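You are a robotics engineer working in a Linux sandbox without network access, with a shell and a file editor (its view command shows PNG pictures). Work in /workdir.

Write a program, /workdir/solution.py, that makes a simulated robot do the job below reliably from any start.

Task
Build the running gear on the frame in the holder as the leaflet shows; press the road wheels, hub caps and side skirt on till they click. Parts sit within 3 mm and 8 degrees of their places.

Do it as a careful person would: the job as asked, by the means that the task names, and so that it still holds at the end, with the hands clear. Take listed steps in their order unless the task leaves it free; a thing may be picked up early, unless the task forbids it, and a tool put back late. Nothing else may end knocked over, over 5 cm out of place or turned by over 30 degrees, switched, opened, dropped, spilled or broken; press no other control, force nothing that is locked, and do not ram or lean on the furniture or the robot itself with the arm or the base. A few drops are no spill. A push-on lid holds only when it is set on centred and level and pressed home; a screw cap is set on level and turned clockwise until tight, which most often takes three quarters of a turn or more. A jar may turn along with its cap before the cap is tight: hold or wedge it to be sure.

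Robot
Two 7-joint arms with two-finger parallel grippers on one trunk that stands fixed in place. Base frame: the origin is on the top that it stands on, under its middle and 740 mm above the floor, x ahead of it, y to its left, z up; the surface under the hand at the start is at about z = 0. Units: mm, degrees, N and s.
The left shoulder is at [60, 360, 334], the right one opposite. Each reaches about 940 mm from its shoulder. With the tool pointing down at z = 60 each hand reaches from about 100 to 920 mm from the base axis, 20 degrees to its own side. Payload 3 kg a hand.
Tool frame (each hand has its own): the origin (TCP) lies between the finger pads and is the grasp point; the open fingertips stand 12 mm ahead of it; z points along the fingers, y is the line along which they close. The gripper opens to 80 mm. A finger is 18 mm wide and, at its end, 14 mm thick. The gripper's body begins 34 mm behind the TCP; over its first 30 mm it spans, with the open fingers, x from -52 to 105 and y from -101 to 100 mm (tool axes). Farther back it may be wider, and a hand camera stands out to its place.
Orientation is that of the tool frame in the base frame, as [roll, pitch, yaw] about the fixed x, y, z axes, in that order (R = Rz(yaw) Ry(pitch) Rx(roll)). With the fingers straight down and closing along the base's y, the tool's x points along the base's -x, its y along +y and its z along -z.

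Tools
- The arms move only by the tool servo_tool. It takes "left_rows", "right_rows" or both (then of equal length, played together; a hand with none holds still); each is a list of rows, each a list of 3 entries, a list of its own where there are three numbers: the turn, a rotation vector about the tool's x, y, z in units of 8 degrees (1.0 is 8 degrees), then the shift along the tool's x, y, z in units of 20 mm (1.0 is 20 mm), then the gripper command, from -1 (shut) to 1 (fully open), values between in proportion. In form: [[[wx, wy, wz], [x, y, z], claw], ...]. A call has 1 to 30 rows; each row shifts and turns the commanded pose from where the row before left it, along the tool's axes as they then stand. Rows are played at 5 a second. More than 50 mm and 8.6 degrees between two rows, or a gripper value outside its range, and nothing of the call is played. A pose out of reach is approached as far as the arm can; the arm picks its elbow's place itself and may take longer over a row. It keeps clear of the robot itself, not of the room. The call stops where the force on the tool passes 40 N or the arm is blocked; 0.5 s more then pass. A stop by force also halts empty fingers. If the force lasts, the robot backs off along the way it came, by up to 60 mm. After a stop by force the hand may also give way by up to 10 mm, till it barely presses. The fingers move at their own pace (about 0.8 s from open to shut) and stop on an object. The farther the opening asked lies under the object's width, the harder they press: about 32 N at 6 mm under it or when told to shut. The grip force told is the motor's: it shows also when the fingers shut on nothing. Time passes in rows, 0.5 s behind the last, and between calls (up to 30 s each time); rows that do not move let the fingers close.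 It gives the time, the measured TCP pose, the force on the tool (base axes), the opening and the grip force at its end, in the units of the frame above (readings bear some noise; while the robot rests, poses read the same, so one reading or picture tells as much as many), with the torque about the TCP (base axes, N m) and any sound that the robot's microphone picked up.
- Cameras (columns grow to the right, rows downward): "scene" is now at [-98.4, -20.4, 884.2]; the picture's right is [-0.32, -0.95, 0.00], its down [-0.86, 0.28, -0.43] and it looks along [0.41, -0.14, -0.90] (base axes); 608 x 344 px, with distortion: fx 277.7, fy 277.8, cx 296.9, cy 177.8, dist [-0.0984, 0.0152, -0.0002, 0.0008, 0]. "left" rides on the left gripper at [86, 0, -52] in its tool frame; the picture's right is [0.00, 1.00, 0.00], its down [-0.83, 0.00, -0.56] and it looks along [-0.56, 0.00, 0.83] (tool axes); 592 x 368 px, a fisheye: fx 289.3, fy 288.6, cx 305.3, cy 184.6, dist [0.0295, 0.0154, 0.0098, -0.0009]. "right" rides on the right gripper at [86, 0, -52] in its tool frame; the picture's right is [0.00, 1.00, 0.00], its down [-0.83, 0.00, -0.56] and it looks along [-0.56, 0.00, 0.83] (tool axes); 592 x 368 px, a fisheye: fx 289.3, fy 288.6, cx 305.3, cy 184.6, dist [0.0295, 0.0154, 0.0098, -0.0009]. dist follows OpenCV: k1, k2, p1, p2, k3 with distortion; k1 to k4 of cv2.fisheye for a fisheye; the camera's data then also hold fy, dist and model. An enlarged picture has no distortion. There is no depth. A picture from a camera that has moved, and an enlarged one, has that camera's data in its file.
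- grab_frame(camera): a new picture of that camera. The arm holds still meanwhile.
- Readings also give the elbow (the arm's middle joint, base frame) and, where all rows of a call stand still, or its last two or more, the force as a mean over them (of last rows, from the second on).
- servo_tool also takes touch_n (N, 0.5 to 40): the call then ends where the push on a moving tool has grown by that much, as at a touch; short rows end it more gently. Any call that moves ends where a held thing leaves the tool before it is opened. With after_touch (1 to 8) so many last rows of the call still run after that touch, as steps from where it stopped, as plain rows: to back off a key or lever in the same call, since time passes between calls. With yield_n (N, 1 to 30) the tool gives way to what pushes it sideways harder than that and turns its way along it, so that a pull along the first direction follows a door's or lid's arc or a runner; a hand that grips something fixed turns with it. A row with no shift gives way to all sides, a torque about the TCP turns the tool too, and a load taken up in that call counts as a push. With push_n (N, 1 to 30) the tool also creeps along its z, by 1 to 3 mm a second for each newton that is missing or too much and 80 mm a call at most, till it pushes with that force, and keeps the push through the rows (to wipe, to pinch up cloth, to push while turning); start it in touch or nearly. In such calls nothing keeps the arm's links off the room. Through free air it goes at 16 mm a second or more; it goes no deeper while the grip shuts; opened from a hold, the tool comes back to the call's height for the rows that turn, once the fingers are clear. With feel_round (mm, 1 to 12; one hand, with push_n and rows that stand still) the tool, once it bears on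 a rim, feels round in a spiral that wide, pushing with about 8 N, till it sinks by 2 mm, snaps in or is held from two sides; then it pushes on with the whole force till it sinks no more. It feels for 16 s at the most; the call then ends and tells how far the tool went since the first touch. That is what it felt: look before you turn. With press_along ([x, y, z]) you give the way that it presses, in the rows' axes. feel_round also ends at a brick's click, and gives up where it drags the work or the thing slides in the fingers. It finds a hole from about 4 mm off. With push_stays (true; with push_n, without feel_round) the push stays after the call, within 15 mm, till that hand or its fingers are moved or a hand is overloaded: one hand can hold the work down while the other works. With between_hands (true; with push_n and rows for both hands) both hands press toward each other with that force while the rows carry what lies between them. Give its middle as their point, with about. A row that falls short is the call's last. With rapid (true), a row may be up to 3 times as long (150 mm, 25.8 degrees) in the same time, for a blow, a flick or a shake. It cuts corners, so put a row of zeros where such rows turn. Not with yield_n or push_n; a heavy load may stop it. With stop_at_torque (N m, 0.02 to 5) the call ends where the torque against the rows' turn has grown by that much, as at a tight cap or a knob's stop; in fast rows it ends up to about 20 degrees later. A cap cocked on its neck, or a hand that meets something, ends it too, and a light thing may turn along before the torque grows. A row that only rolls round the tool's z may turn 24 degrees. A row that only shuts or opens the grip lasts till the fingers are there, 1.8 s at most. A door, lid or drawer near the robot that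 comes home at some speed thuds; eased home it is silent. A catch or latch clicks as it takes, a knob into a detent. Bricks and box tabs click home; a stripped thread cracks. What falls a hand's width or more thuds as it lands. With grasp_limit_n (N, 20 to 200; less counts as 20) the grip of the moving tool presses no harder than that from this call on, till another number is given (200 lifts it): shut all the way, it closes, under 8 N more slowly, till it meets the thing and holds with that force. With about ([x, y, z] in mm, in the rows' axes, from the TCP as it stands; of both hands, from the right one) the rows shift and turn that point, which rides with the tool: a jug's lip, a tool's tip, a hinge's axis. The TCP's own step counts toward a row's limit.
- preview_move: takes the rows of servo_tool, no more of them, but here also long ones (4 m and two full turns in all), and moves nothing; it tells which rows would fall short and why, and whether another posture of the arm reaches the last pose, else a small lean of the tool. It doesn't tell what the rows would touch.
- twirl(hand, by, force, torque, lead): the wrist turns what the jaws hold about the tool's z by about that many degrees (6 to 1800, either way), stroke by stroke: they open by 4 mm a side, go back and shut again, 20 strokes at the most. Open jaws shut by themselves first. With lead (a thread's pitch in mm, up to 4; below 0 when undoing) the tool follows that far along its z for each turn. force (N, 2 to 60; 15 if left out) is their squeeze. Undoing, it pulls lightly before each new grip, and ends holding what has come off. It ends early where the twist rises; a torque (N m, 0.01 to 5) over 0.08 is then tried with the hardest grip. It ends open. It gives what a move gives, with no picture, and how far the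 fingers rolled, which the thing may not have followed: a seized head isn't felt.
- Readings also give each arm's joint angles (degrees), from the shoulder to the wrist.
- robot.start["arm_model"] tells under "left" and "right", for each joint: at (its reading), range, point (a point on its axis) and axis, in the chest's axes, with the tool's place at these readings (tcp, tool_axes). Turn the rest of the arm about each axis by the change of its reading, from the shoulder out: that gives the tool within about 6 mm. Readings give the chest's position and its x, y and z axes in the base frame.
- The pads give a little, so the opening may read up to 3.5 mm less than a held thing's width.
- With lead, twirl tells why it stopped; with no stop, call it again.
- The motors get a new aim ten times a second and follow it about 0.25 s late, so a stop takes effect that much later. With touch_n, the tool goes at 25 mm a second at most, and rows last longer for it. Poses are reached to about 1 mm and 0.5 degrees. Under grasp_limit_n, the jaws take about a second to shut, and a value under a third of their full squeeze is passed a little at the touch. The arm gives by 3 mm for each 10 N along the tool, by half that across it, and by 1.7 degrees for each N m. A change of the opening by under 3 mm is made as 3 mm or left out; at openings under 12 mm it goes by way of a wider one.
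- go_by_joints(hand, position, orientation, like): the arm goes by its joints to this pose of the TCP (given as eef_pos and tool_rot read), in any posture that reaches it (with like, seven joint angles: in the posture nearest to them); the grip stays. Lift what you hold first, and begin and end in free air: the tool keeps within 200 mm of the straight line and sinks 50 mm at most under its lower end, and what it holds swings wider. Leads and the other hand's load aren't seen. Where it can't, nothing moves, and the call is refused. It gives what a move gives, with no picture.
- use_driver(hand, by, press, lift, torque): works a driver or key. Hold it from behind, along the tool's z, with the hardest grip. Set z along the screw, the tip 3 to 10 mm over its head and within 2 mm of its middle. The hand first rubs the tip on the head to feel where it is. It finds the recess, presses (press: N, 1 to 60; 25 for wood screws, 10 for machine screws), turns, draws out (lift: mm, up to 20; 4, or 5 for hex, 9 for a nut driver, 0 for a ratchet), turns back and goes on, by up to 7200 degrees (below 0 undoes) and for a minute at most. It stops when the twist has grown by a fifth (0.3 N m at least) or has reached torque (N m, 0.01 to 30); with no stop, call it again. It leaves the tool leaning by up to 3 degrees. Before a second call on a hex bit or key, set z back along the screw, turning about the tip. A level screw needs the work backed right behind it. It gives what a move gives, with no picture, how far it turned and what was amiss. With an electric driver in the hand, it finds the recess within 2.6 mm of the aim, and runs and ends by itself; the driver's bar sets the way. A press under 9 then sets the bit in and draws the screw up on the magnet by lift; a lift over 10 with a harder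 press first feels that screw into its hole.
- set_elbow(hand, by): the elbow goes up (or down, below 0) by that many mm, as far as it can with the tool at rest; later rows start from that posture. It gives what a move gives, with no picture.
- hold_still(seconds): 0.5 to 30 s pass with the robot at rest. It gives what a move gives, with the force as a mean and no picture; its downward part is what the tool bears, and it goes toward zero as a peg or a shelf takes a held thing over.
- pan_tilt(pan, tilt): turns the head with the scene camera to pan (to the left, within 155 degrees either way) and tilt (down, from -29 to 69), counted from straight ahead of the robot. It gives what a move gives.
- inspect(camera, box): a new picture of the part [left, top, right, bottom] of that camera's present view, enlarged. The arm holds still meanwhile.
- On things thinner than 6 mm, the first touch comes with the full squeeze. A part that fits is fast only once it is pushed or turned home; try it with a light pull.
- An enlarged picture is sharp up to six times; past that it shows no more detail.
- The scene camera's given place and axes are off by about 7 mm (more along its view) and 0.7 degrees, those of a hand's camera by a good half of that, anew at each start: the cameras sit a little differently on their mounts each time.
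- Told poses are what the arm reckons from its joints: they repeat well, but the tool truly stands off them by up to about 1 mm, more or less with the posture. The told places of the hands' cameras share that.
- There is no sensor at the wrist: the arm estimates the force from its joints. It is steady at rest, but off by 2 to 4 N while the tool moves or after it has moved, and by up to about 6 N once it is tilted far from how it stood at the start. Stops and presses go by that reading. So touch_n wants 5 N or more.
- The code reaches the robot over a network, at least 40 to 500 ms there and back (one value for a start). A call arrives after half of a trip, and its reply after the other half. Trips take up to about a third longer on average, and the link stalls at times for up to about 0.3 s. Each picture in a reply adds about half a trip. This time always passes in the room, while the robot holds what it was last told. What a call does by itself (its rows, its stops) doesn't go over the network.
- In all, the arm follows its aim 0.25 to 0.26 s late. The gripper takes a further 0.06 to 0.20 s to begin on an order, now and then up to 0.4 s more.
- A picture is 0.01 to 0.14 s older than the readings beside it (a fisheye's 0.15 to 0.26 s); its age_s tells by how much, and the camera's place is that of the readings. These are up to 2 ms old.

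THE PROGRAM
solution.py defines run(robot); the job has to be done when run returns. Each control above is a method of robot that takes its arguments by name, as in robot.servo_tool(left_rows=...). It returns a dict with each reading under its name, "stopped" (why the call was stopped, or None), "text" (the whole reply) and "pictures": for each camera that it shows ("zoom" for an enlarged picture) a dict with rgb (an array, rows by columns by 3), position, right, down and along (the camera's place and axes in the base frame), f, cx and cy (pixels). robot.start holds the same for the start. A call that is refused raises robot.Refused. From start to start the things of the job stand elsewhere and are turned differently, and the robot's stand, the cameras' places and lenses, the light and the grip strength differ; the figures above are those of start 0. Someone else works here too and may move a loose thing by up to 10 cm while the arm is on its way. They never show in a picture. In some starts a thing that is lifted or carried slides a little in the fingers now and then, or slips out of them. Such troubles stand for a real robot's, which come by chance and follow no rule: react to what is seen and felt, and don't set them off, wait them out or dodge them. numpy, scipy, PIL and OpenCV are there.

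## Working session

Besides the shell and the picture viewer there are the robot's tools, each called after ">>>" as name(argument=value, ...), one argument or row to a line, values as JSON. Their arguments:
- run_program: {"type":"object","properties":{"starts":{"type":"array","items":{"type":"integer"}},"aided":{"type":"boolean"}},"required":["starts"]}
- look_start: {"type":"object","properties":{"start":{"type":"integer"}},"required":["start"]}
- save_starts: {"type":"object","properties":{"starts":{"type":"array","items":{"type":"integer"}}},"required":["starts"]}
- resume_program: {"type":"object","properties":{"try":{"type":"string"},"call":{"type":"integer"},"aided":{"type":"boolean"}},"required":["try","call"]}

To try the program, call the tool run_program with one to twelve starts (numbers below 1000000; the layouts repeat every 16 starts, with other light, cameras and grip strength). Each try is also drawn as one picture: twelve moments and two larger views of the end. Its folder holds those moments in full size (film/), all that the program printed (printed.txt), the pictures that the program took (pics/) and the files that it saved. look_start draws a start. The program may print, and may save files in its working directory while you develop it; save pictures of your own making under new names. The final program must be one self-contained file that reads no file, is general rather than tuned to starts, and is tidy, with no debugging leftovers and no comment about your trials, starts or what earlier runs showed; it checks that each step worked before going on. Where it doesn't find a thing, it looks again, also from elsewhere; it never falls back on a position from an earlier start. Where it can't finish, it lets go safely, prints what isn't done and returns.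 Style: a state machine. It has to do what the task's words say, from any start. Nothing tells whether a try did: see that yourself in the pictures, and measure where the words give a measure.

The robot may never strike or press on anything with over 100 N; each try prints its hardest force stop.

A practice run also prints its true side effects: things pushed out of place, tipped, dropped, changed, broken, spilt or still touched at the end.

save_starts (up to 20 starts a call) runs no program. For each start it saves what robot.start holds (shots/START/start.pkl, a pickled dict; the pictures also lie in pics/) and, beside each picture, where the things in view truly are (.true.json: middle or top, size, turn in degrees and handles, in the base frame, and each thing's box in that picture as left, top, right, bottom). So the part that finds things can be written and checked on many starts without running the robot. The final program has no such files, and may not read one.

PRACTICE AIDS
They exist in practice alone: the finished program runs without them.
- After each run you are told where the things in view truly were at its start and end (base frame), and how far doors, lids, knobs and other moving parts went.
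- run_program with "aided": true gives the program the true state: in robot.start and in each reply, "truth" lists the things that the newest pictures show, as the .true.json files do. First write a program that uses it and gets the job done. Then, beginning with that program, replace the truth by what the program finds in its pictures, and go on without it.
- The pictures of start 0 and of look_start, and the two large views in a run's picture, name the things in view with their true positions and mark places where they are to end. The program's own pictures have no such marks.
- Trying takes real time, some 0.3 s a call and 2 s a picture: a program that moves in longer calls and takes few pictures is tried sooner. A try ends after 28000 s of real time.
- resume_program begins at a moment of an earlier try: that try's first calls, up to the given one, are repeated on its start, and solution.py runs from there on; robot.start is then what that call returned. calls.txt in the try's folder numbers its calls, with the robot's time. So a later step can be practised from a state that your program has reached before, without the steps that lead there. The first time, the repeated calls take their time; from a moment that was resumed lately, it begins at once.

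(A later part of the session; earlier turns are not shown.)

```bash
cd /workdir; cat dev/src/a_geometry.py dev/src/b_vision.py
```

```text
"""Builds the running gear of a model tank on the side frame in its holder.

The order is the leaflet's: road wheels, idler and sprocket, hub caps, track, side skirt.
Units are mm, degrees and N. A pose is (x, y, z, yaw, pitch, roll) in the base frame.
A part's origin is the middle of its underside. The frame's origin lies on the table under
its middle, with y toward its front and x toward its posts.
"""
from collections import Counter
from dataclasses import dataclass, replace
from enum import Enum, auto
from itertools import product

import cv2
import numpy as np
from scipy.linalg import null_space
from scipy.spatial.transform import Rotation


# ------------------------------------------------------------------ geometry

def pose(x=0.0, y=0.0, z=0.0, yaw=0.0, pitch=0.0, roll=0.0):
    return np.array([x, y, z, yaw, pitch, roll], float)


def rotation(at):
    return Rotation.from_euler('ZYX', at[3:], degrees=True).as_matrix()


def wrapped(angle, period=360.0):
    return (angle + period / 2) % period - period / 2


def pose_of(position, matrix, near_yaw):
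    yaw, pitch, roll = Rotation.from_matrix(matrix).as_euler('ZYX', degrees=True)
    return pose(*position, near_yaw + wrapped(yaw - near_yaw), pitch, roll)


def to_base(at, points):
    return np.asarray(points, float) @ rotation(at).T + at[:3]


def to_local(at, points):
    return (np.asarray(points, float) - at[:3]) @ rotation(at)


def composed(first, second):
    """The base pose of what stands at `second` as seen from `first`."""
    matrix = rotation(first) @ rotation(second)
    return pose_of(to_base(first, second[:3]), matrix, first[3] + second[3])


def inverted(at):
    return pose_of(to_local(at, np.zeros(3)), rotation(at).T, -at[3])


def at_height(at, z):
    return pose(at[0], at[1], z, *at[3:])


def apart(first, second):
    return float(np.hypot(first[0] - second[0], first[1] - second[1]))


# A contour is an array of rows (x, y, nx, ny): points with their outward normals.

def circle(radius, centre=(0, 0), count=48, between=(0, 360)):
    angles = np.radians(between[0] + (np.arange(count) + 0.5) / count * (between[1] - between[0]))
    normals = np.column_stack([np.cos(angles), np.sin(angles)])
    return np.hstack([centre + radius * normals, normals])


def segment(start, end, spacing):
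    """A straight side; its outside lies to the right of the way from start to end."""
    start, way = np.asarray(start, float), np.subtract(end, start)
    length = np.hypot(*way)
    count = max(2, round(length / spacing))
    points = start + (np.arange(count)[:, None] + 0.5) / count * way
    return np.hstack([points, np.tile([way[1] / length, -way[0] / length], (count, 1))])


def rectangle(half_x, half_y, spacing):
    corners = [(half_x, -half_y), (half_x, half_y), (-half_x, half_y), (-half_x, -half_y)]
    return np.vstack([segment(corners[i - 1], corners[i], spacing) for i in range(4)])


def belt(pulleys, spacing):
    """The taut loop round circles (x, y, radius) that are listed anticlockwise."""
    headings = []
    for (x0, y0, r0), (x1, y1, r1) in zip(pulleys, pulleys[1:] + pulleys[:1]):
        spread = np.arccos((r0 - r1) / np.hypot(x1 - x0, y1 - y0))
        headings.append(np.arctan2(y1 - y0, x1 - x0) - spread)
    pieces = []
    for i, (x, y, radius) in enumerate(pulleys):
        wrap = (headings[i] - headings[i - 1]) % (2 * np.pi)
        between = np.degrees([headings[i - 1], headings[i - 1] + wrap])
        pieces.append(circle(radius, (x, y), max(1, round(2 * wrap * radius / spacing)), between))
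        normal = np.array([np.cos(headings[i]), np.sin(headings[i])])
        x1, y1, r1 = pulleys[(i + 1) % len(pulleys)]
        pieces.append(segment((x, y) + radius * normal, (x1, y1) + r1 * normal, spacing))
    return np.vstack(pieces)


def hollow(contour):
    return contour * [1, 1, -1, -1]


def grown(contour, by):
    return np.hstack([contour[:, :2] + by * contour[:, 2:], contour[:, 2:]])


def raised(contour, z):
    return np.column_stack([contour[:, :2], np.broadcast_to(z, len(contour))])


# ------------------------------------------------------------------ pictures

# Shades are pairs (log R/G, log B/G): a middle and a width, with the plate balanced to PLATE_SHADE.
PLATE_SHADE = np.array([0.05, -0.15])
SHADES = {
    'tan': ((0.06, -0.24), 0.10),
    'olive': ((-0.19, -0.29), 0.14),
    'steel': ((-0.03, 0.05), 0.14),
    'blue': ((-0.40, 0.62), 0.25),
    'red': ((0.55, 0.10), (0.25, 0.8)),
}
DEEPEST_SHADE = (0.55, 0.62)


class View:
    """A picture with its camera, corrected by that camera's mount error and colour cast."""

    def __init__(self, picture, mount=np.zeros(6), cast=np.zeros(2)):
        self.picture, self.cast, self.channels = picture, cast, {}
        self.colour = cv2.GaussianBlur(picture['rgb'].astype(np.float32), (0, 0), 0.6)
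        self.size = np.array(self.colour.shape[1::-1])
        self.focal = np.array([picture['f'], picture.get('fy', picture['f'])])
        self.centre = np.array([picture['cx'], picture['cy']])
        self.remount(mount)

    def remount(self, mount):
        axes = np.array([self.picture[name] for name in ('right', 'down', 'along')], float)
        self.origin = self.picture['position'] + mount[:3] @ axes
        self.axes = rotation(mount) @ axes

    def project(self, points):
        """Pixels of base points; those behind the lens land far outside the picture."""
        x, y, z = np.moveaxis((points - self.origin) @ self.axes.T, -1, 0)
        lens = self.picture.get('dist')
        if self.picture.get('model') == 'fisheye':
            radius = np.hypot(x, y) + 1e-9
            angle = np.minimum(np.arctan2(radius, z), 1.5)
            gain = angle * np.polyval([*lens[::-1], 1], angle ** 2) / radius
            u, v = x * gain, y * gain
        else:
            u, v = x / np.maximum(z, 1e-3), y / np.maximum(z, 1e-3)
            if lens is not None:
                k1, k2, p1, p2, k3 = lens
                square = np.minimum(u * u + v * v, 3.0)
                gain = np.polyval([k3, k2, k1, 1], square)
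                u, v = (u * gain + 2 * p1 * u * v + p2 * (square + 2 * u * u),
                        v * gain + 2 * p2 * u * v + p1 * (square + 2 * v * v))
        return np.stack([u, v], -1) * self.focal + self.centre

    def shows(self, pixels, margin=4):
        return ((pixels > margin) & (pixels < self.size - 1 - margin)).all(-1)

    def shade(self):
        logs = np.log(cv2.GaussianBlur(self.colour, (0, 0), 0.8) + 6)
        return logs[..., [0, 2]] - logs[..., [1]] - self.cast.astype(np.float32)

    def channel(self, name):
        """An image that drops by about 1 where one leaves a region of that name.

        The one named 'any' has three layers, and changes by about 1 at any clear edge.
        """
        if name not in self.channels:
            if name in SHADES:
                middle, width = SHADES[name]
                offset = (np.minimum(self.shade(), DEEPEST_SHADE) - middle) / width
                image = np.exp(-0.5 * (offset ** 2).sum(-1))
            elif name == 'any':
                image = np.log(self.colour + 6) / 0.5
            else:
                image = np.log(self.colour.mean(-1) + 6) / (0.35 if name == 'light' else -0.35)
            self.channels[name] = image.astype(np.float32)
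        return self.channels[name]

    @staticmethod
    def sample(image, pixels):
        pixels = np.clip(pixels, -1e4, 1e4).astype(np.float32)
        return cv2.remap(image, pixels, None, cv2.INTER_LINEAR, borderMode=cv2.BORDER_REPLICATE)

    def plan(self, name, area, z, step):
        """A channel as seen from straight above over area (x0, x1, y0, y1) at height z."""
        x, y = np.meshgrid(np.arange(*area[:2], step), np.arange(*area[2:], step), indexing='ij')
        pixels = self.project(np.stack([x, y, np.full(x.shape, z)], -1))
        return self.sample(self.channel(name), pixels), self.shows(pixels), np.stack([x, y], -1)


class Change:
    """What a fixed camera's views show now and didn't show at first, but for some known balls."""

    def __init__(self, views, first_views, balls):
        self.pairs, self.balls, self.origin = list(zip(views, first_views)), balls, views[0].origin

    def plan(self, name, area, z, step):
        total, count = 0, 0
        for now, first in self.pairs:
            image, shown, places = now.plan(name, area, z, step)
            total, count = total + shown * (image - first.plan(name, area, z, step)[0]), count + shown
        for middle, radius in self.balls:
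            total[np.linalg.norm(places - along_ray(self, middle, z)[:2], axis=-1) < radius] = 0
        return (total / np.maximum(count, 1)).astype(np.float32), count > 0, places


def along_ray(view, point, z):
    """The point at the height z that the view shows in the same place."""
    return point + (point - view.origin) * (z - point[2]) / (point[2] - view.origin[2])


@dataclass
class Edge:
    """A level contour of a part, swept along a convex profile of (outward, height) corners.

    It shows from above, or from below if it faces down. A crease lies between a top and a wall,
    and shows only where the wall faces the eye. The slack is how true it is to the real part.
    """
    channel: str
    contour: np.ndarray
    profile: tuple
    is_crease: bool = False
    facing: int = 1
    slack: float = 0.12

    def seen_from(self, eye):
        """The points that show, in the part's frame, with the ways along the edge and outward."""
        out, z = np.array(self.profile, float).T
        toward = ((eye[:2] - self.contour[:, :2]) * self.contour[:, 2:]).sum(1)
        corner = np.argmax((out - toward[:, None]) / np.maximum(eye[2] - z, 1), axis=1)
        shown = (toward > 0.2 * eye[2]) | (not self.is_crease)
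        shown &= self.facing * (eye[2] - z[0]) > 0.2 * np.linalg.norm(eye)
        points = raised(grown(self.contour, out[corner, None]), z[corner])[shown]
        outward = raised(self.contour[shown, 2:], 0.0)
        return points, np.cross(outward, [0, 0, 1]), outward


class Silhouette(Edge):
    """The outline of a convex body, from whichever side it is seen."""

    def seen_from(self, eye):
        corners = np.vstack([raised(grown(self.contour, out), z) for out, z in self.profile])
        ahead = (corners - eye).mean(0, keepdims=True)
        spots = (corners - eye) @ null_space(ahead) / ((corners - eye) @ ahead.T)
        ring = cv2.convexHull(spots.astype(np.float32), returnPoints=False)[:, 0]
        ring = np.append(ring, ring[0])
        run = np.cumsum(np.linalg.norm(spots[ring] - spots[np.roll(ring, 1)], axis=1))
        marks = np.linspace(0, run[-1], len(self.contour), endpoint=False)
        points = np.column_stack([np.interp(marks, run, values) for values in corners[ring].T])
        return points, np.roll(points, 1, 0) - np.roll(points, -1, 0), points - corners.mean(0)


class Tracing:
    """Where a picture shows one edge of a part that is taken to stand at a given pose."""

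    def __init__(self, view, edge, at):
        points, along, outward = edge.seen_from(to_local(at, view.origin))
        shown = view.shows(view.project(to_base(at, points)))
        self.view, self.edge, self.points = view, edge, points[shown]
        along, outward = (view.project(to_base(at, self.points + 0.1 * way[shown])) - self.pixels(at)
                          for way in (along, outward))
        self.along = along / np.linalg.norm(along, axis=1, keepdims=True)
        normals = self.along[:, ::-1] * [1, -1]
        self.normals = normals * np.sign((normals * outward).sum(1, keepdims=True))
        self.scale = view.focal[0] / np.linalg.norm(to_base(at, self.points) - view.origin, axis=1)

    def pixels(self, at):
        return self.view.project(to_base(at, self.points))

    def contrast(self, pixels, span):
        """How much the channel drops across the edge at each of the pixels, from 0 to 1."""
        image, step = self.view.channel(self.edge.channel), (self.normals * span[:, None])[:, None]
        drop = self.view.sample(image, pixels - step) - self.view.sample(image, pixels + step)
        return np.clip(np.linalg.norm(drop, axis=-1) if image.ndim == 3 else drop, 0, 1)

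    def follow(self, at, reach):
        """Finds the sharpest fitting edge within reach (mm) of each point."""
        start, limit = self.pixels(at), np.maximum(reach * self.scale, 1.6)
        offsets = np.arange(-np.ceil(limit.max()) - 1.5, np.ceil(limit.max()) + 1.6, 0.5)
        line = start[:, None] + offsets[:, None] * self.normals[:, None]
        colours = sum(self.view.sample(self.view.colour, line + side * self.along[:, None])
                      for side in (-1, 0, 1))
        slope = np.linalg.norm(colours[:, 2:] - colours[:, :-2], axis=-1)
        before, here, after = slope[:, :-2], slope[:, 1:-1], slope[:, 2:]
        offsets, line = offsets[2:-2], line[:, 2:-2]
        contrast = self.contrast(line, np.clip(0.3 * self.scale, 1.7, 3.0))
        nearness = np.clip(1.5 - np.abs(offsets) / limit[:, None], 0, 1)
        worth = (here >= before) & (here > after) & (nearness > 0.5)
        worth = worth * contrast * nearness * np.sqrt(here)
        best = np.arange(len(start)), worth.argmax(1)
        bend = np.minimum(before - 2 * here + after, -1e-6)[best]
        offset = offsets[best[1]] + 0.25 * np.clip((before - after)[best] / bend, -1, 1)
        self.targets = start + offset[:, None] * self.normals
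        self.trust = (worth[best] > 0) * np.clip(4 * contrast[best] - 0.6, 0, 1)
        return self

    def misfit(self, at):
        """The distance of each point from its edge, in units of the expected error."""
        miss = ((self.pixels(at) - self.targets) * self.normals).sum(1)
        return miss / np.hypot(0.35, self.edge.slack * self.scale)


def tracings(view, edges, at):
    every = (Tracing(view, edge, at) for edge in edges)
    return [tracing for tracing in every if len(tracing.points)]


def best_shift(view, edges, at, span):
    """The pose within span (mm) of `at`, at its height and turn, where the edges fit best."""
    ticks, step = np.linspace(-span, span, 21, retstep=True)
    shifts = np.stack(np.meshgrid(ticks, ticks, [0.0]), -1).reshape(-1, 3)
    score = -1e-3 * np.linalg.norm(shifts, axis=1)
    for tracing in tracings(view, edges, at):
        pixels = view.project(to_base(at, tracing.points)[:, None] + shifts)
        score += tracing.contrast(pixels, np.maximum(0.7 * step * tracing.scale, 1.5)).sum(0)
    return at + pose(*shifts[np.argmax(score)])


def adjust(views, edges, prior, spread, span, reaches, arrange=lambda values: values):
    """Fits values, which `arrange` turns into a pose, so that the edges meet the pictures.

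    Each picture is first searched within span (mm); then the edges are followed within each
    of the reaches in turn. Values with a spread of 0 stay at their prior. Returns the values,
    the share of the points in view that lie on an edge, and the share that is in view.
    """
    values, free = np.array(prior, float), np.flatnonzero(spread)
    weight = 1 / np.square(np.asarray(spread, float)[free])
    for reach in reaches:
        at, traced = arrange(values), []
        for view in views:
            start = best_shift(view, edges, at, span) if span else at
            traced += [tracing.follow(start, reach) for tracing in tracings(view, edges, start)]
        if not traced:
            return values, 0.0, 0.0

        def misfits(trial):
            trial_at = arrange(trial)
            return np.concatenate([tracing.misfit(trial_at) for tracing in traced])

        misfit, trust = misfits(values), np.concatenate([tracing.trust for tracing in traced])
        nudges = 0.01 * np.eye(len(values))[free]
        slopes = np.column_stack([(misfits(values + nudge) - misfit) / 0.01 for nudge in nudges])
        change = np.zeros(len(free))
        for tolerance in np.geomspace(5 * (reach + span), 2.5, 8):
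            say = trust / (1 + ((misfit + slopes @ change) / tolerance) ** 2) ** 2
            weighted = slopes.T * say * min(1, 30 / len(say))
            pull = weighted @ misfit + weight * (values - prior)[free]
            change = -np.linalg.solve(weighted @ slopes + np.diag(weight), pull)
        values[free] += change
        span = 0
    arrange(values)
    support = np.mean(trust * (np.abs(misfit + slopes @ change) < 2.5))
    return values, support, len(trust) / len(views) / sum(len(edge.contour) for edge in edges)
```

```bash
cd /workdir; cat dev/src/c_parts.py
```

```text
# ------------------------------------------------------------------ the kit

WHEEL_PINS = [(-11, y) for y in (-100, -60, -20, 20, 60, 100)]
IDLER_PIN, SPROCKET_PIN = (1, 139), (1, -139)
POSTS = [(29, 85), (29, -85)]
SKIRT_HOLES = [(9, 85), (9, -85)]
MAT_TOP, TRAY_FLOOR, PLATE_TOP = 2.0, 6.0, 13.0
WHEEL_PIN_TOP, END_PIN_TOP, POST_TOP = 26.2, 37.2, 42.0


@dataclass(eq=False)
class Kind:
    """The shape and looks of a thing.

    Its stencil names a channel and the distances from the outline at which that channel is
    high and at which it is low. Its turns are the yaws that the stencil can't tell apart.
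    It counts as seen where the share `least` of its edges in view is found. Its rough edges
    are of use only once its pose is nearly known.
    """
    name: str
    outline: np.ndarray
    height: float
    stencil: tuple
    edges: list
    turns: tuple = (0,)
    least: float = 0.72
    rough_edges: tuple = ()

    def __post_init__(self):
        self.width, self.length = np.ptp(self.outline[:, :2], axis=0)
        self.is_round = self.length < 1.1 * self.width

    def in_full(self):
        return replace(self, edges=[*self.edges, *self.rough_edges])

    def rise(self, tilt):
        """How far the thing stands above and below its middle when it is tilted."""
        return np.abs([np.sin(np.radians(tilt)), np.cos(np.radians(tilt))]) @ (self.width, self.height) / 2


@dataclass(eq=False)
class Part:
    """A loose part. One that has fallen is turned from its pose by the tilt, about y at its middle."""
    kind: Kind
    at: np.ndarray
    tilt: float = 0.0
    is_examined: bool = False

    def top(self):
        return self.at[2] + self.kind.height / 2 + self.kind.rise(self.tilt)


def flat(channel, contour, z):
    return Edge(channel, contour, ((0, z),))


def faces(channel, contour, *heights, slack=0.25):
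    """A contour on a part's top, on its underside, or on both."""
    return [Edge(channel, contour, ((0, z),), facing=1 if z else -1, slack=slack) for z in heights]


def swing_arm(pin):
    """The light arm that is moulded on the frame beside a road wheel's pin."""
    corners = [(8.5, -2.45, 0), (18.9, -2.45, 0), (18.9, 2.45, 0), (8.5, 2.45, 0)]
    corners = to_base(pose(*pin, yaw=40.3), corners)[:, :2]
    return np.vstack([segment(corners[i], corners[i + 1], 2) for i in range(3)])


def tooth(yaw):
    corners = [(12.1, -1.7, 0), (13.8, -1.4, 0), (13.8, 1.4, 0), (12.1, 1.7, 0)]
    corners = to_base(pose(yaw=yaw), corners)[:, :2]
    return np.vstack([segment(corners[i], corners[i + 1], 2) for i in range(3)])


def track_loop(thickness, spacing):
    """The track's inner face, or the loop that lies that thickness outside it."""
    pulleys = [(7, -139, 15), (7, 139, 15), (-5, 100, 17), (-5, -100, 17)]
    return belt([(x, y, radius + thickness) for x, y, radius in pulleys], spacing)


PLATE = rectangle(36.9, 164.8, 8)
FRAME = Kind('frame', PLATE, PLATE_TOP, ('tan', (-25, -15, -6), (5, 10, 18)), [
    flat('light', PLATE, PLATE_TOP),
    flat('light', np.vstack([swing_arm(pin) for pin in WHEEL_PINS]), 13.6),
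    flat('light', np.vstack([circle(1.8, pin, 6) for pin in WHEEL_PINS]), WHEEL_PIN_TOP),
], turns=(0, 180))

WHEEL = Kind('road wheel', circle(16), 16, ('light', (-12, -9, -6), (-1.5,)), [
    flat('light', circle(13.0), 16),
])

IDLER_SIDE = ((-1.2, 16), (0, 14.8), (0, 0.4), (-0.4, 0))
IDLER = Kind('idler', circle(14), 16, ('olive', (-8, -5, -2), (10, 14)), [
    Edge('dark', circle(14), IDLER_SIDE),
    flat('light', hollow(circle(3.25, count=24)), 16),
], rough_edges=(Edge('olive', circle(14), IDLER_SIDE),))

SPROCKET = Kind('sprocket', circle(14), 16, ('steel', (-7, -4), (10, 14)), [
    flat('light', hollow(circle(4.9, count=36)), 16),
    flat('light', np.vstack([tooth(yaw) for yaw in range(0, 360, 30)]), 15.6),
], turns=(-10, -5, 0, 5, 10, 15))

CAP_SIDE = ((-7, 11), (-3.5, 10.6), (0, 9.15), (0, 0))
CAP = Kind('hub cap', circle(7.5), 11, ('red', (-5, -2), (9,)), [Edge('red', circle(7.5), CAP_SIDE)])

TRACK = Kind('track', track_loop(4.5, 6), 18, ('dark', (-2.5,), (-20, 14)), [
    Edge('dark', hollow(track_loop(0, 4)), ((0, 18), (0, 0))),
    Edge('light', hollow(track_loop(0, 6)), ((0, 18),), is_crease=True),
], turns=(0, 180), least=0.6, rough_edges=(Edge('dark', track_loop(4.3, 3), ((0, 17), (0, 1))),))

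SKIRT = Kind('side skirt', rectangle(17, 118, 5), 9, ('tan', (-3, -8), (7, 12)), [
    flat('light', rectangle(17, 118, 5), 9),
    flat('light', np.vstack([hollow(circle(3.75, hole, 20)) for hole in SKIRT_HOLES]), 9),
], turns=(0, 180))

TRAY = Kind('tray', rectangle(85, 135, 4), 11, ('blue', (-3, -9), (3, 9)), [
    Edge('blue', rectangle(85, 135, 10), ((0, 11), (0, 4))),
], least=0.45)

# The leaflet is known by the foot of its face, which leans back.
LEAFLET_LEAN, LEAFLET_TOP = 0.53, 265
LEAFLET = Kind('leaflet', rectangle(30, 210, 10), 0, ('steel', (-2, -6, -12), (4, 8, 14)), [
    flat('steel', segment((-26, 200), (-26, -200), 8), 0),
])

# How the parts look when they may lie any way up. The last edges tell their two faces apart.
FALLEN = {
    WHEEL: replace(WHEEL, stencil=('dark', (-14, -10, -6), (8, 12)), edges=[
        Silhouette('dark', circle(16), ((-0.8, 16), (0, 15), (0, 1), (-0.8, 0)), slack=0.3),
        *faces('light', circle(13, count=32), 16, 0), *faces('any', circle(3.2, count=16), 0)]),
    IDLER: replace(IDLER, edges=[
        Silhouette('any', circle(14), IDLER_SIDE, slack=0.3),
        *faces('any', circle(3.25, count=16), 16, 0), *faces('any', circle(10.7, count=16), 16)]),
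    SPROCKET: replace(SPROCKET, edges=[
        Silhouette('any', circle(13.3), ((0, 16), (0, 0)), slack=0.45),
        *faces('any', circle(4.9, count=32), 16, 0), *faces('any', circle(11.3, count=16), 16)]),
    CAP: replace(CAP, edges=[
        Silhouette('red', circle(7.5), CAP_SIDE, slack=0.3), *faces('any', circle(2.8, count=16), 0)]),
    TRACK: replace(TRACK, edges=[replace(edge, slack=0.4) for edge in TRACK.in_full().edges]),
    SKIRT: replace(SKIRT, stencil=('tan', (-6, -12), (7, 12)), edges=[
        Silhouette('any', SKIRT.outline, ((0, 9), (0, 0)), slack=0.3),
        *faces('light', SKIRT.edges[1].contour, 9, 0), *faces('any', rectangle(4, 60, 8), 9, slack=2)]),
}


# ------------------------------------------------------------------ finding things

def likely_places(view, kind, area, floor, count):
    """The best few poses of the kind's stencil within the area, taken to lie on that floor."""
    step = 1.5 if kind.is_round else 3.0
    channel, highs, lows = kind.stencil
    image, shown, places = view.plan(channel, area, floor + kind.height, step)
    if not shown.any():
        return []
    image = cv2.GaussianBlur(np.where(shown, image, np.median(image[shown])), (0, 0), 0.7)
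    half = int((np.hypot(kind.width, kind.length) / 2 + 1.5 * max(lows)) / step) + 2
    yaws = [0] if kind.is_round else range(-90, 270 if kind is TRACK else 90, 3)
    scores = []
    for yaw in yaws:
        kernel = np.zeros((2 * half + 1, 2 * half + 1), np.float32)
        for distances, sign in ((highs, 1), (lows, -1)):
            points = np.vstack([raised(grown(kind.outline, by), 0) for by in distances])
            cells = np.rint(to_base(pose(yaw=yaw), points)[:, :2] / step).astype(int) + half
            np.add.at(kernel, tuple(cells.T), sign / len(cells))
        scores.append(cv2.filter2D(image, -1, kernel, borderType=cv2.BORDER_REPLICATE))
    score, turn, found = np.max(scores, 0), np.argmax(scores, 0), []
    while len(found) < count and score.max() > 0.15:
        cell = np.unravel_index(score.argmax(), score.shape)
        found.append(pose(*places[cell], floor, yaws[turn[cell]]))
        score[np.linalg.norm(places - places[cell], axis=-1) < 0.8 * kind.width] = 0
    return found


def lowered(view, kind, at, floor):
    """The pose on that floor at which the thing's top shows where it does at `at`."""
    x, y, _ = along_ray(view, at[:3] + (0, 0, kind.height), floor + kind.height)
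    return pose(x, y, floor, *at[3:])


def fit_thing(view, kind, guess, spread, span, turns=None, arrange=lambda values: values):
    """The best of the fits that begin at the guess, turned each way that it may lie."""
    reaches = (2, 1, 0.5, 0.3) if kind.is_round else (5, 3, 1.5, 0.8, 0.5)
    spread = np.multiply(spread, [1, 1, 1, len(kind.turns) > 1 or not kind.is_round, 1, 1])
    fits = [adjust([view], kind.edges, guess + pose(yaw=turn), spread, span, reaches, arrange)
            for turn in turns or kind.turns]
    return max(fits, key=lambda fit: fit[1])


def find(views, kind, area, floor_at, count):
    """Poses of the things of a kind that lie in the area, the best seen first."""
    found, spread = [], (20, 20, 0.2 if kind.is_round else 0, 6, 0, 0)
    for view in views:
        for place in likely_places(view, kind, area, MAT_TOP, count):
            guess = lowered(view, kind, place, floor_at(place))
            at, support, in_view = fit_thing(view, kind, guess, spread, 5 if kind.is_round else 12)
            if support > kind.least and in_view > 0.4:
                found.append((support + 0.2 * in_view, at))
    kept = []
    for _, at in sorted(found, key=lambda fit: -fit[0]):
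        if all(apart(at, other) > 0.7 * kind.length for other in kept):
            kept.append(at)
    return kept


def find_fallen(views, kind, place):
    """The part that views from several sides show near the place, whichever way up, or None."""
    def arrange(values):
        middle = pose(z=kind.height / 2)
        return composed(composed(values * (1, 1, 1, 1, 0, 1), middle + pose(pitch=values[4])), -middle)

    turns, spread = ((0, 45, 90, 135), 0) if kind.is_round else ((0, 180), 10)
    tilts = (-10, 10) if kind is TRACK else range(-170, 180, 45)
    fits = [adjust(views, FALLEN[kind].edges, place + pose(z=5, yaw=turn, pitch=tilt),
                   (20, 20, 15, 30, 30, spread), 25, (6, 4, 3, 2, 1, 0.6), arrange)
            for turn, tilt in product(turns, tilts)]
    values, support, in_view = max(fits, key=lambda fit: (fit[1] - 0.4) * fit[2])
    if support < 0.55 or in_view < 0.25:
        return None
    tilt = wrapped(values[4])
    return Part(kind, values * (1, 1, 1, 1, 0, 1), tilt if abs(tilt) > 8 else 0.0, is_examined=True)


def colour_cast(view, frame):
    """The camera's colour cast, as the frame's plate shows it."""
    pixels = view.project(to_base(frame, raised(grown(PLATE, -12), PLATE_TOP)))
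    shades = view.sample(view.shade(), pixels[None, view.shows(pixels)])[0]
    return view.cast + np.median(shades, 0) - PLATE_SHADE


def calibrate(pictures, frame, frame_spread, mount_spread):
    """Fits the frame's pose and the camera's mount error to pictures of the bare frame."""
    views = [View(picture) for picture in pictures]

    def arrange(values):
        for view in views:
            view.remount(values[6:])
        return values[:6]

    prior, spread = np.r_[frame, np.zeros(6)], np.r_[frame_spread, mount_spread]
    fits = [adjust(views, FRAME.edges, prior, spread, span, (5, 4, 3, 2, 1, 0.5, 0.5), arrange)
            for span in (0, 6, 10, 15, 25)]
    values, support, _ = max(fits, key=lambda fit: fit[1])
    arrange(values)
    cast = np.mean([colour_cast(view, values[:6]) for view in views], 0)
    return values[:6], values[6:], cast, support
```

```bash
cd /workdir; cat dev/src/d_arm.py dev/src/e_table.py
```

```text
# ------------------------------------------------------------------ the arms

TOOL_DOWN = np.diag([-1.0, 1.0, -1.0])
FINGERTIP = 12.0
GIVE = 0.33  # mm that the arm yields along the tool for each N

# Where the wrist moves freely: its distance from its own base, and the least from the other's.
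WRIST = (0, 0, 207)
EASY_REACH, BERTH = (300, 788), 178


class Arm:
    """One arm. In its hand's frame z is up, the fingers close along y, and the camera is at -x."""

    def __init__(self, robot, name):
        self.robot, self.name = robot, name
        self.side = 1 if name == 'left' else -1
        shoulder = robot.start['arm_model'][name]['point'][0]
        self.base = np.add(robot.start['chest position'], shoulder)[:2]
        self.aim = pose()
        self.read(robot.start)
        self.aim, self.opening = self.at.copy(), min(self.gap, 80.0)
        self.mount, self.cast, self.frame = np.zeros(6), np.zeros(2), None
        self.easy_yaw, self.is_parked, self.clicks = -90 * self.side, False, 0

    def winding(self, at):
        """How far the hand is turned inward from pointing away from the arm's base."""
        azimuth = np.degrees(np.arctan2(at[1] - self.base[1], at[0] - self.base[0]))
        return wrapped(self.side * (azimuth - at[3]) - 45) + 45, azimuth

    def unwound(self, at):
        """The same pose, with the yaw that the wrist gets to without passing its stop."""
        winding, azimuth = self.winding(at)
        return pose(*at[:3], azimuth - self.side * winding, *at[4:])

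    def may_take(self, at):
        return self.strain(at) < 35 and -112 < self.winding(at)[0] < 204

    def strain(self, at):
        """How far the hand's pose takes the wrist out of its easy reach."""
        wrist = to_base(at, WRIST)
        own, other = apart(wrist, self.base), apart(wrist, self.base * (1, -1))
        return max(0, EASY_REACH[0] - own, own - EASY_REACH[1], BERTH - other)

    def read(self, reply):
        tool = Rotation.from_euler('xyz', reply[self.name + '_tool_rot'], degrees=True)
        self.at = pose_of(reply[self.name + '_eef_pos'], tool.as_matrix() @ TOOL_DOWN, self.aim[3])
        self.gap, self.was_stopped = reply[self.name + '_finger_gap'], bool(reply.get('stopped'))
        self.is_twisted = abs(reply[self.name + '_joint angles'][2]) > 50

    def rows(self, stops, pace, swing):
        """Rows that lead from the present aim through the stops in straight lines."""
        rows, here = [], self.aim
        for stop in stops:
            way = stop - here
            count = max(1, np.linalg.norm(way[:3]) / pace, np.linalg.norm(way[3:]) / swing)
            for step in np.linspace(here, stop, int(np.ceil(count)) + 1)[1:]:
                axes = rotation(here) @ TOOL_DOWN
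                turn = Rotation.from_matrix(axes.T @ rotation(step) @ TOOL_DOWN)
                rows.append([(turn.as_rotvec(degrees=True) / 8).tolist(),
                             ((step - here)[:3] @ axes / 20).tolist(), self.opening / 40 - 1])
                here = step
        return rows

    def play(self, rows, **options):
        for first in range(0, len(rows), 30):
            reply = self.robot.servo_tool(**{self.name + '_rows': rows[first:first + 30]}, **options)
            self.clicks += 'snap' in str(reply.get('heard'))
            if reply['stopped']:
                break
        return reply

    def go(self, *stops, pace=45.0, swing=8.0, rest=1, **options):
        """Moves through the stops, and tells whether the hand got to the last."""
        moving = np.ptp([self.aim, *stops], axis=0) > 1e-6
        reply = self.play(self.rows([*stops] + [stops[-1]] * rest, pace, swing), **options)
        self.aim = stops[-1].copy()
        self.read(reply)
        astray = np.abs(self.at - self.aim) > (3, 3, 6, 1, 1, 1)
        if reply['stopped']:
            astray |= moving
        self.aim[astray] = self.at[astray]
        return not (reply['stopped'] or astray.any())

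    def swing_to(self, goal):
        """Goes to a pose in free air by the joints, into the posture with the elbow on top."""
        winding, azimuth = self.winding(goal)
        tool = Rotation.from_matrix(rotation(goal) @ TOOL_DOWN).as_euler('xyz', degrees=True)
        try:
            reply = self.robot.go_by_joints(
                hand=self.name, position=goal[:3].tolist(), orientation=tool.tolist(),
                like=[-self.side * azimuth, 0, 0, 140, 0, 45, -winding])
        except self.robot.Refused:
            return False
        self.aim = self.unwound(goal)
        self.read(reply)
        if reply['stopped']:
            self.aim = self.at.copy()
        return not reply['stopped']

    def rise_to(self, z, **options):
        return self.go(at_height(self.aim, z), **options)

    def touch_down(self, z, force=7.0, pace=3.0):
        """Goes down to z or until it touches something, and tells whether it did touch."""
        self.rise_to(z, pace=pace, rest=0, touch_n=force)
        return self.was_stopped

    def settle(self, goal, tolerance):
        """Steers the hand to where it reads the goal; its joints stick by about a millimetre."""
        for _ in range(5):
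            miss = goal - self.at
            if (np.abs(miss) <= tolerance).all():
                break
            self.go(self.aim + miss * (np.abs(miss) > np.divide(tolerance, 2)))

    def press(self, force, *stops, rest=8, **options):
        """Pushes down with a force, through any stops, and then takes the push off again."""
        end = stops[-1] if stops else self.aim
        reply = self.play(self.rows([*stops] + [end] * rest, 4.0, 1.0), push_n=force, **options)
        self.aim = end.copy()
        self.read(reply)
        if self.was_stopped:
            self.aim = self.at.copy()
        else:
            self.aim[2] = self.at[2] - GIVE * max(0.0, reply[self.name + '_force'][2])
            self.rise_to(self.at[2], pace=3.0, rest=0)

    def grip(self, opening):
        self.opening = opening
        self.read(self.play(self.rows([self.aim], 1.0, 1.0)))

    def reaches(self, *stops):
        rows = self.rows(stops, 200.0, 45.0)
        return 'every row is in reach' in self.robot.preview_move(**{self.name + '_rows': rows})['text']

    def picture(self):
        return self.robot.grab_frame(camera=self.name)['pictures'][self.name]

    def view(self):
        return View(self.picture(), self.mount, self.cast)

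    def close_view(self):
        """An enlarged view of what lies between the fingers."""
        wide = View(self.robot.start['pictures'][self.name], self.mount)
        middle = wide.project(np.array(self.robot.start[self.name + '_eef_pos']))
        corner = np.minimum(middle - (90, 60), wide.size - (180, 130)).astype(int)
        picture = self.robot.inspect(camera=self.name, box=[*corner.tolist(), *(corner + (180, 130)).tolist()])
        return View(picture['pictures']['zoom'], self.mount, self.cast)


# ------------------------------------------------------------------ the table

@dataclass(eq=False)
class Seat:
    """A place on the frame.

    The part meets it with its underside at the height `entry`, and goes home with that many
    clicks under the force.
    """
    name: str
    kind: Kind
    place: np.ndarray
    entry: float
    force: float
    clicks: int
    is_filled: bool = False


def seats_in_order():
    wheels = sorted(enumerate(WHEEL_PINS[::-1], 1), key=lambda item: (item[1][1] < 0, abs(item[1][1])))
    return [
        *(Seat(f'road wheel {number}', WHEEL, pose(*pin, 15), WHEEL_PIN_TOP, 25, 1)
          for number, pin in wheels),
        Seat('sprocket', SPROCKET, pose(*SPROCKET_PIN, 15), END_PIN_TOP, 8, 0),
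        Seat('idler', IDLER, pose(*IDLER_PIN, 15), END_PIN_TOP, 8, 0),
        Seat('front hub cap', CAP, pose(*IDLER_PIN, 31.5), END_PIN_TOP, 16, 1),
        Seat('rear hub cap', CAP, pose(*SPROCKET_PIN, 31.5), END_PIN_TOP, 16, 1),
        Seat('track', TRACK, pose(-6, 0, 14), 42, 8, 0),
        Seat('side skirt', SKIRT, pose(20, 0, 33), POST_TOP, 25, 1),
    ]


def shows_seated(view, frame, seat):
    kind, place = seat.kind.in_full(), composed(frame, seat.place)
    at, support, _ = fit_thing(view, kind, place, (1.5, 1.5, 0.7, 1, 0, 0), 3, None if kind.is_round else [0])
    return support > 0.55 * kind.least and apart(at, place) < 3


# Obstacles are rows (x, y, top): points with all that lies below them taken as solid.

def obstacle_of(kind, at):
    return to_base(at, np.vstack([raised(kind.outline, kind.height), (0, 0, kind.height)]))


HOLDER = np.vstack([
    raised(rectangle(50.3, 178, 4), 8), raised(rectangle(12, 200, 5), 10),
    raised(rectangle(42.7, 170.6, 4), PLATE_TOP + 0.5),
    *(raised(circle(3, pin, 8), WHEEL_PIN_TOP) for pin in WHEEL_PINS),
    *(raised(circle(4, pin, 8), END_PIN_TOP) for pin in (IDLER_PIN, SPROCKET_PIN)),
    *(raised(circle(6, post, 16), POST_TOP) for post in POSTS),
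])

LEAFLET_FACE = np.array([(-30 + LEAFLET_LEAN * z, y, z) for y in np.linspace(-215, 215, 30)
                         for z in (*range(0, 90, 3), *range(90, LEAFLET_TOP + 10, 10))])

HEAD_POLE = np.vstack([raised(rectangle(65, 35, 6), 40),
                       *(raised(rectangle(35, 35, 6), z) for z in (120, 250, 900))])


def robot_body(arms):
    bases = np.vstack([circle(100, arm.base) for arm in arms])
    return np.vstack([HEAD_POLE, *(raised(bases, z) for z in (60, 120, 250, 400))])


class Table:
    """What is known of the things on the table."""

    def __init__(self, frame, arms):
        self.frame, self.seats, self.robot_body = frame, seats_in_order(), robot_body(arms)
        self.leaflet, self.trays, self.loose = None, [], []

    def area(self):
        return 70, self.frame[0] + 320, self.frame[1] - 640, self.frame[1] + 600

    def floor(self, at):
        """The height of what a part lies on there."""
        def lies_on(kind, place):
            return (np.abs(to_local(place, at[:3])[:2]) < (kind.width / 2, kind.length / 2)).all()

        if lies_on(FRAME, self.frame):
            return PLATE_TOP
        return TRAY_FLOOR if any(lies_on(TRAY, tray) for tray in self.trays) else MAT_TOP

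    def is_at_frame(self, at):
        return (np.abs(to_local(self.frame, at[:3])[:2]) < (70, 200)).all()

    def wanted(self):
        return Counter(seat.kind for seat in self.seats if not seat.is_filled)

    def note(self, views, area, kinds):
        """Records the loose parts of these kinds that the views show, and returns them."""
        seen = [Part(kind, at) for kind in kinds
                for at in find(views, kind, area, self.floor, self.wanted()[kind] + 2)
                if self.may_lie(kind, at)]
        for part in seen:
            only_one = sum(seat.kind is part.kind for seat in self.seats) == 1
            self.loose = [other for other in self.loose if other in seen
                          or not (apart(other.at, part.at) < 12 or only_one and other.kind is part.kind)]
            if not (only_one and any(other.kind is part.kind for other in self.loose)):
                self.loose.append(part)
        return [part for part in seen if part in self.loose]

    def may_lie(self, kind, at):
        """Rules out parts that are already built in, and those that the leaflet pictures."""
        if self.leaflet is not None:
            x, y, _ = to_local(self.leaflet, at[:3])
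            if x > -30 and abs(y) < 270:
                return False
        return all(apart(at, to_base(self.frame, seat.place[:3])) > 14
                   for seat in self.seats if seat.is_filled and seat.kind is kind)

    def obstacles(self, but=None):
        points = [self.robot_body, to_base(self.frame, HOLDER)]
        points += [obstacle_of(seat.kind, composed(self.frame, seat.place))
                   for seat in self.seats if seat.is_filled]
        points += [obstacle_of(TRAY, tray) for tray in self.trays]
        points += [obstacle_of(part.kind, part.at) for part in self.loose if part is not but]
        if self.leaflet is not None:
            points.append(to_base(self.leaflet, LEAFLET_FACE))
        return np.vstack(points)


# Shapes are rows (x0, x1, half width, bottom): boxes that are open toward the top.

def hand_shape(opening):
    return np.array([(-9, 9, opening / 2 + 14, -FINGERTIP), (-10.5, 10.5, opening / 2 + 26, 7),
                     (-35, 35, 93, 34), (-35, 35, 101, 44), (-105, 52, 25, 34)])


def clearance(shape, at, obstacles):
    """The room that the shape has at that pose, up to 30 mm; below 0 where it collides."""
    near = obstacles[(np.abs(obstacles[:, :2] - at[:2]) < np.abs(shape[:, :3]).max() + 70).all(1)]
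    x, y, z = to_local(at, near).T[..., None]
    x0, x1, half_width, bottom = shape.T
    room = np.maximum(np.maximum(x0 - x, x - x1), np.maximum(np.abs(y) - half_width, bottom - z))
    return room.min(initial=30.0)


def route(table, arm, start, goal, shape):
    """Stops from one raised pose to another: straight, or by way of a lane along the frame."""
    obstacles, z = table.obstacles(), max(min(start[2], 200), min(goal[2], 200))
    routes = [[goal]]
    for x in table.frame[0] + np.array([50, 20, -10, -35, -60]):
        leave, arrive = pose(x, start[1], z, *start[3:]), pose(x, goal[1], z, *goal[3:])
        turn = [pose(x, table.frame[1], z, *at[3:]) for at in (start, goal)]
        routes += [[leave, goal], [arrive, goal], [leave, arrive, goal], [leave, *turn, arrive, goal]]

    def legs(stops):
        return zip([start] + stops, stops)

    def room(stops):
        poses = [at for here, there in legs(stops) for at in np.linspace(
            here, there, int(np.linalg.norm((there - here) * (1, 1, 1, 3, 0, 0)) / 15) + 2)]
        strain = max(map(arm.strain, poses)) - max(arm.strain(start), arm.strain(goal))
        return min(enough, *(clearance(shape, at, obstacles) for at in poses)) - strain / 8

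    enough = min(12.0, clearance(shape, start, obstacles), clearance(shape, goal, obstacles))
    routes.sort(key=lambda stops: sum(apart(*leg) + 10 for leg in legs(stops)))
    return next((stops for stops in routes if room(stops) > enough - 0.5), None) or max(routes, key=room)


# ------------------------------------------------------------------ planning

@dataclass(frozen=True)
class Handling:
    """How a kind is held: the TCP's height over its underside and the gap that it leaves.

    A long part is held off its middle by one of the offsets, so that the camera sees an end.
    It is looked at in the fingers that far `aside` from its seat, where it stands out. One that
    doesn't click is pressed again at the spots.
    """
    height: float
    gap: float
    offsets: tuple = (0,)
    aside: float = 0
    spots: tuple = ((0, 0),)


HANDLING = {
    WHEEL: Handling(14.5, 30.8), IDLER: Handling(14.5, 27), SPROCKET: Handling(14.5, 26.8),
    CAP: Handling(14.5, 13.9), TRACK: Handling(14.5, 52.8, (56, 48, 40, 30), aside=-120),
    SKIRT: Handling(13.5, 33, (15, 8, 25), spots=((3, 72), (3, -72))),
}
LEAST_ROOM = 2.5


class Purpose(Enum):
    SEAT = auto()
    STAGE = auto()
    DRAG = auto()


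@dataclass(eq=False)
class Plan:
    """An arm takes a part at `grip`, a pose in the part's frame, and brings it to the goal.

    The hand may lean sideways by a few degrees while it takes the part, to gain room.
    """
    purpose: Purpose
    arm: Arm
    part: Part
    grip: np.ndarray
    lean: float
    opening: float
    room: float
    goal: np.ndarray = None

    def hand(self, at):
        return self.arm.unwound(composed(at, self.grip))

    def start(self):
        return leaning(self.hand(self.part.at), self.lean)

    def may_end(self, at, obstacles):
        hand = self.hand(at)
        return self.arm.may_take(hand) and clearance(hand_shape(self.opening), hand, obstacles) > 6

    def cost(self):
        start, kind, arm = self.start(), self.part.kind, self.arm
        offset = HANDLING[kind].offsets[0] * (self.purpose is Purpose.SEAT)
        return (4 * max(0, 6 - self.room) - self.room / 10 + 3 * (self.opening < kind.width + 12) + abs(self.lean)
                + abs(np.hypot(*self.grip[:2]) - offset) / 5 + abs(start[3] - arm.easy_yaw) / 15
                + (apart(start, arm.base) + apart(start, self.goal)) / 60 + 2 * arm.is_parked
                + (arm.strain(start) + arm.strain(self.hand(self.goal))) / 2
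                + 5 * (self.purpose is not Purpose.SEAT) + abs(self.grip[4]) / 4)


def leaning(hand, lean):
    return hand + pose(z=abs(lean) / 4, roll=lean)


def grasps(purpose, arms, part, offsets, obstacles, pitches=(0,)):
    """The ways to take the part that leave the hand some room."""
    kind = part.kind
    yaws, leans = (range(0, 360, 15), [0]) if kind.is_round else ((-90, 90), (0, 4, -4))
    for yaw, offset, lean, pitch in product(yaws, offsets, leans, pitches):
        tips = pose(-offset, 0, HANDLING[kind].height - FINGERTIP + abs(pitch) / 9, pitch=pitch)
        grip = composed(pose(yaw=yaw), composed(tips, pose(z=FINGERTIP)))
        hand = leaning(composed(part.at, grip), lean)
        takers = [arm for arm in arms if arm.may_take(hand)]
        for opening in kind.width + np.array([16, 10, 6]) if takers else ():
            room = clearance(hand_shape(opening), hand, obstacles)
            if room > LEAST_ROOM:
                yield from (Plan(purpose, arm, part, grip, lean, opening, room) for arm in takers)
            if room > 6:
                break


def seating_plans(table, arms, part, seat, obstacles):
    """Plans that bring the part straight to its seat, with the hand at its easy yaw there."""
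    place = composed(table.frame, seat.place)
    for plan in grasps(Purpose.SEAT, arms, part, HANDLING[part.kind].offsets, obstacles):
        plan.goal = pose(*place[:3], plan.arm.easy_yaw - plan.grip[3]) if part.kind.is_round else place
        if abs(plan.hand(plan.goal)[3] - plan.arm.easy_yaw) < 45:
            yield plan


def free_places(table, part, shifts, turns, obstacles):
    """Poses off the frame where the part would lie clear of other things, the nearest first."""
    kind = part.kind
    shape = np.array([(-kind.width / 2, kind.width / 2, kind.length / 2, -1)])
    changes = sorted(product(shifts, turns), key=lambda change: np.hypot(*change[0]) + abs(change[1]))
    for (x, y), turn in changes:
        at = pose(part.at[0] + x, part.at[1] + y, 0, part.at[3] + turn)
        at[2] = table.floor(at)
        if not table.is_at_frame(at) and clearance(shape, at, obstacles) > 8:
            yield at


def lane_shifts(table, part):
    """Shifts that bring a part to the lane between the robot and the frame."""
    return [table.frame[:2] - part.at[:2] + shift
            for shift in product(range(-190, -100, 20), range(-60, 61, 30))]


def table_shifts(table, part):
    """Shifts that bring a part to places all round the frame."""
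    return [table.frame[:2] - part.at[:2] + shift
            for shift in product(range(-190, 100, 20), range(-380, 381, 20))]


def fetching_plans(table, arms, part, obstacles):
    """Plans that take a small part with a pitched hand, and lay it down within easy reach."""
    roomy = np.array([(-45, 45, 45, 14), (-25, 25, 25, 1)])
    for arm in arms:
        plans = list(grasps(Purpose.STAGE, [arm], part, [0], obstacles, (12, -12, 20, -20)))
        for at in free_places(table, part, table_shifts(table, part), [0], obstacles) if plans else ():
            around = to_base(at, raised(circle(25, count=6), 0))
            if clearance(roomy, at, obstacles) > 0 and not any(arm.strain(pose(*spot)) for spot in around):
                yield from (replace(plan, goal=at) for plan in plans if plan.may_end(at, obstacles))
                break


def staging_plans(table, arms, part, seat, obstacles):
    """Plans that lay a long part down again where it can be taken as its seat needs it."""
    offsets = np.linspace(-0.3, 0.3, 7) * part.kind.length
    plans = list(grasps(Purpose.STAGE, arms, part, offsets, obstacles))
    turns = wrapped(table.frame[3] - part.at[3] + np.array([0, 25, -25, 155, -155]))
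    for at in free_places(table, part, lane_shifts(table, part), turns, obstacles) if plans else ():
        onward = seating_plans(table, arms, Part(part.kind, at), seat, obstacles)
        if any(plan.room > 12 and plan.arm.winding(plan.start())[0] < 190 for plan in onward):
            fitting = [replace(plan, goal=at) for plan in plans if plan.may_end(at, obstacles)]
            if fitting:
                return fitting
    return []


def dragging_plans(table, arms, part, obstacles):
    """Plans that slide a flat part by two fingertips on its top to where the hand has more room."""
    def room(at):
        plans = grasps(Purpose.SEAT, arms, Part(part.kind, at), HANDLING[part.kind].offsets[:1], obstacles)
        return min(9, max((plan.room for plan in plans), default=0)) - apart(at, part.at) / 100

    shifts = [(x, 0) for x in range(-70, 70, 2)]
    skew = wrapped(table.frame[3] - part.at[3], 180)
    goal = max(free_places(table, part, shifts, [skew], obstacles), key=room, default=part.at)
    if room(part.at) > 3.5 or room(goal) < LEAST_ROOM:
        return
    for arm, yaw, x in product(arms, (0, 180), (0, -8)):
        grip = composed(pose(yaw=yaw), pose(x, 0, part.kind.height + FINGERTIP))
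        hand = composed(part.at, grip)
        hand_room = clearance(hand_shape(80), hand, obstacles)
        if arm.may_take(hand) and hand_room > LEAST_ROOM:
            yield Plan(Purpose.DRAG, arm, part, grip, 0, 80.0, hand_room, goal)


def plans_for(table, arms, seat, cost=Plan.cost):
    """Plans toward filling the seat, the best first."""
    def best(plans):
        ranked = sorted(plans, key=cost)
        return ranked[:3] + [plan for plan in ranked[3:] if plan.arm is not ranked[0].arm][:3] + ranked[3:6]

    parts = [(part, table.obstacles(but=part)) for part in table.loose if part.kind is seat.kind]
    direct = []
    for part, obstacles in parts:
        plans = list(seating_plans(table, arms, part, seat, obstacles))
        if part.kind.is_round and all(plan.arm.strain(plan.start()) for plan in plans):
            plans += fetching_plans(table, arms, part, obstacles)
        direct += plans
    yield from best(direct)
    for part, obstacles in parts:
        if part.kind is SKIRT:
            yield from best(dragging_plans(table, arms, part, obstacles))
        if part.kind.is_round:
            yield from best(fetching_plans(table, arms, part, obstacles))
        else:
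            yield from best(staging_plans(table, arms, part, seat, obstacles))
```

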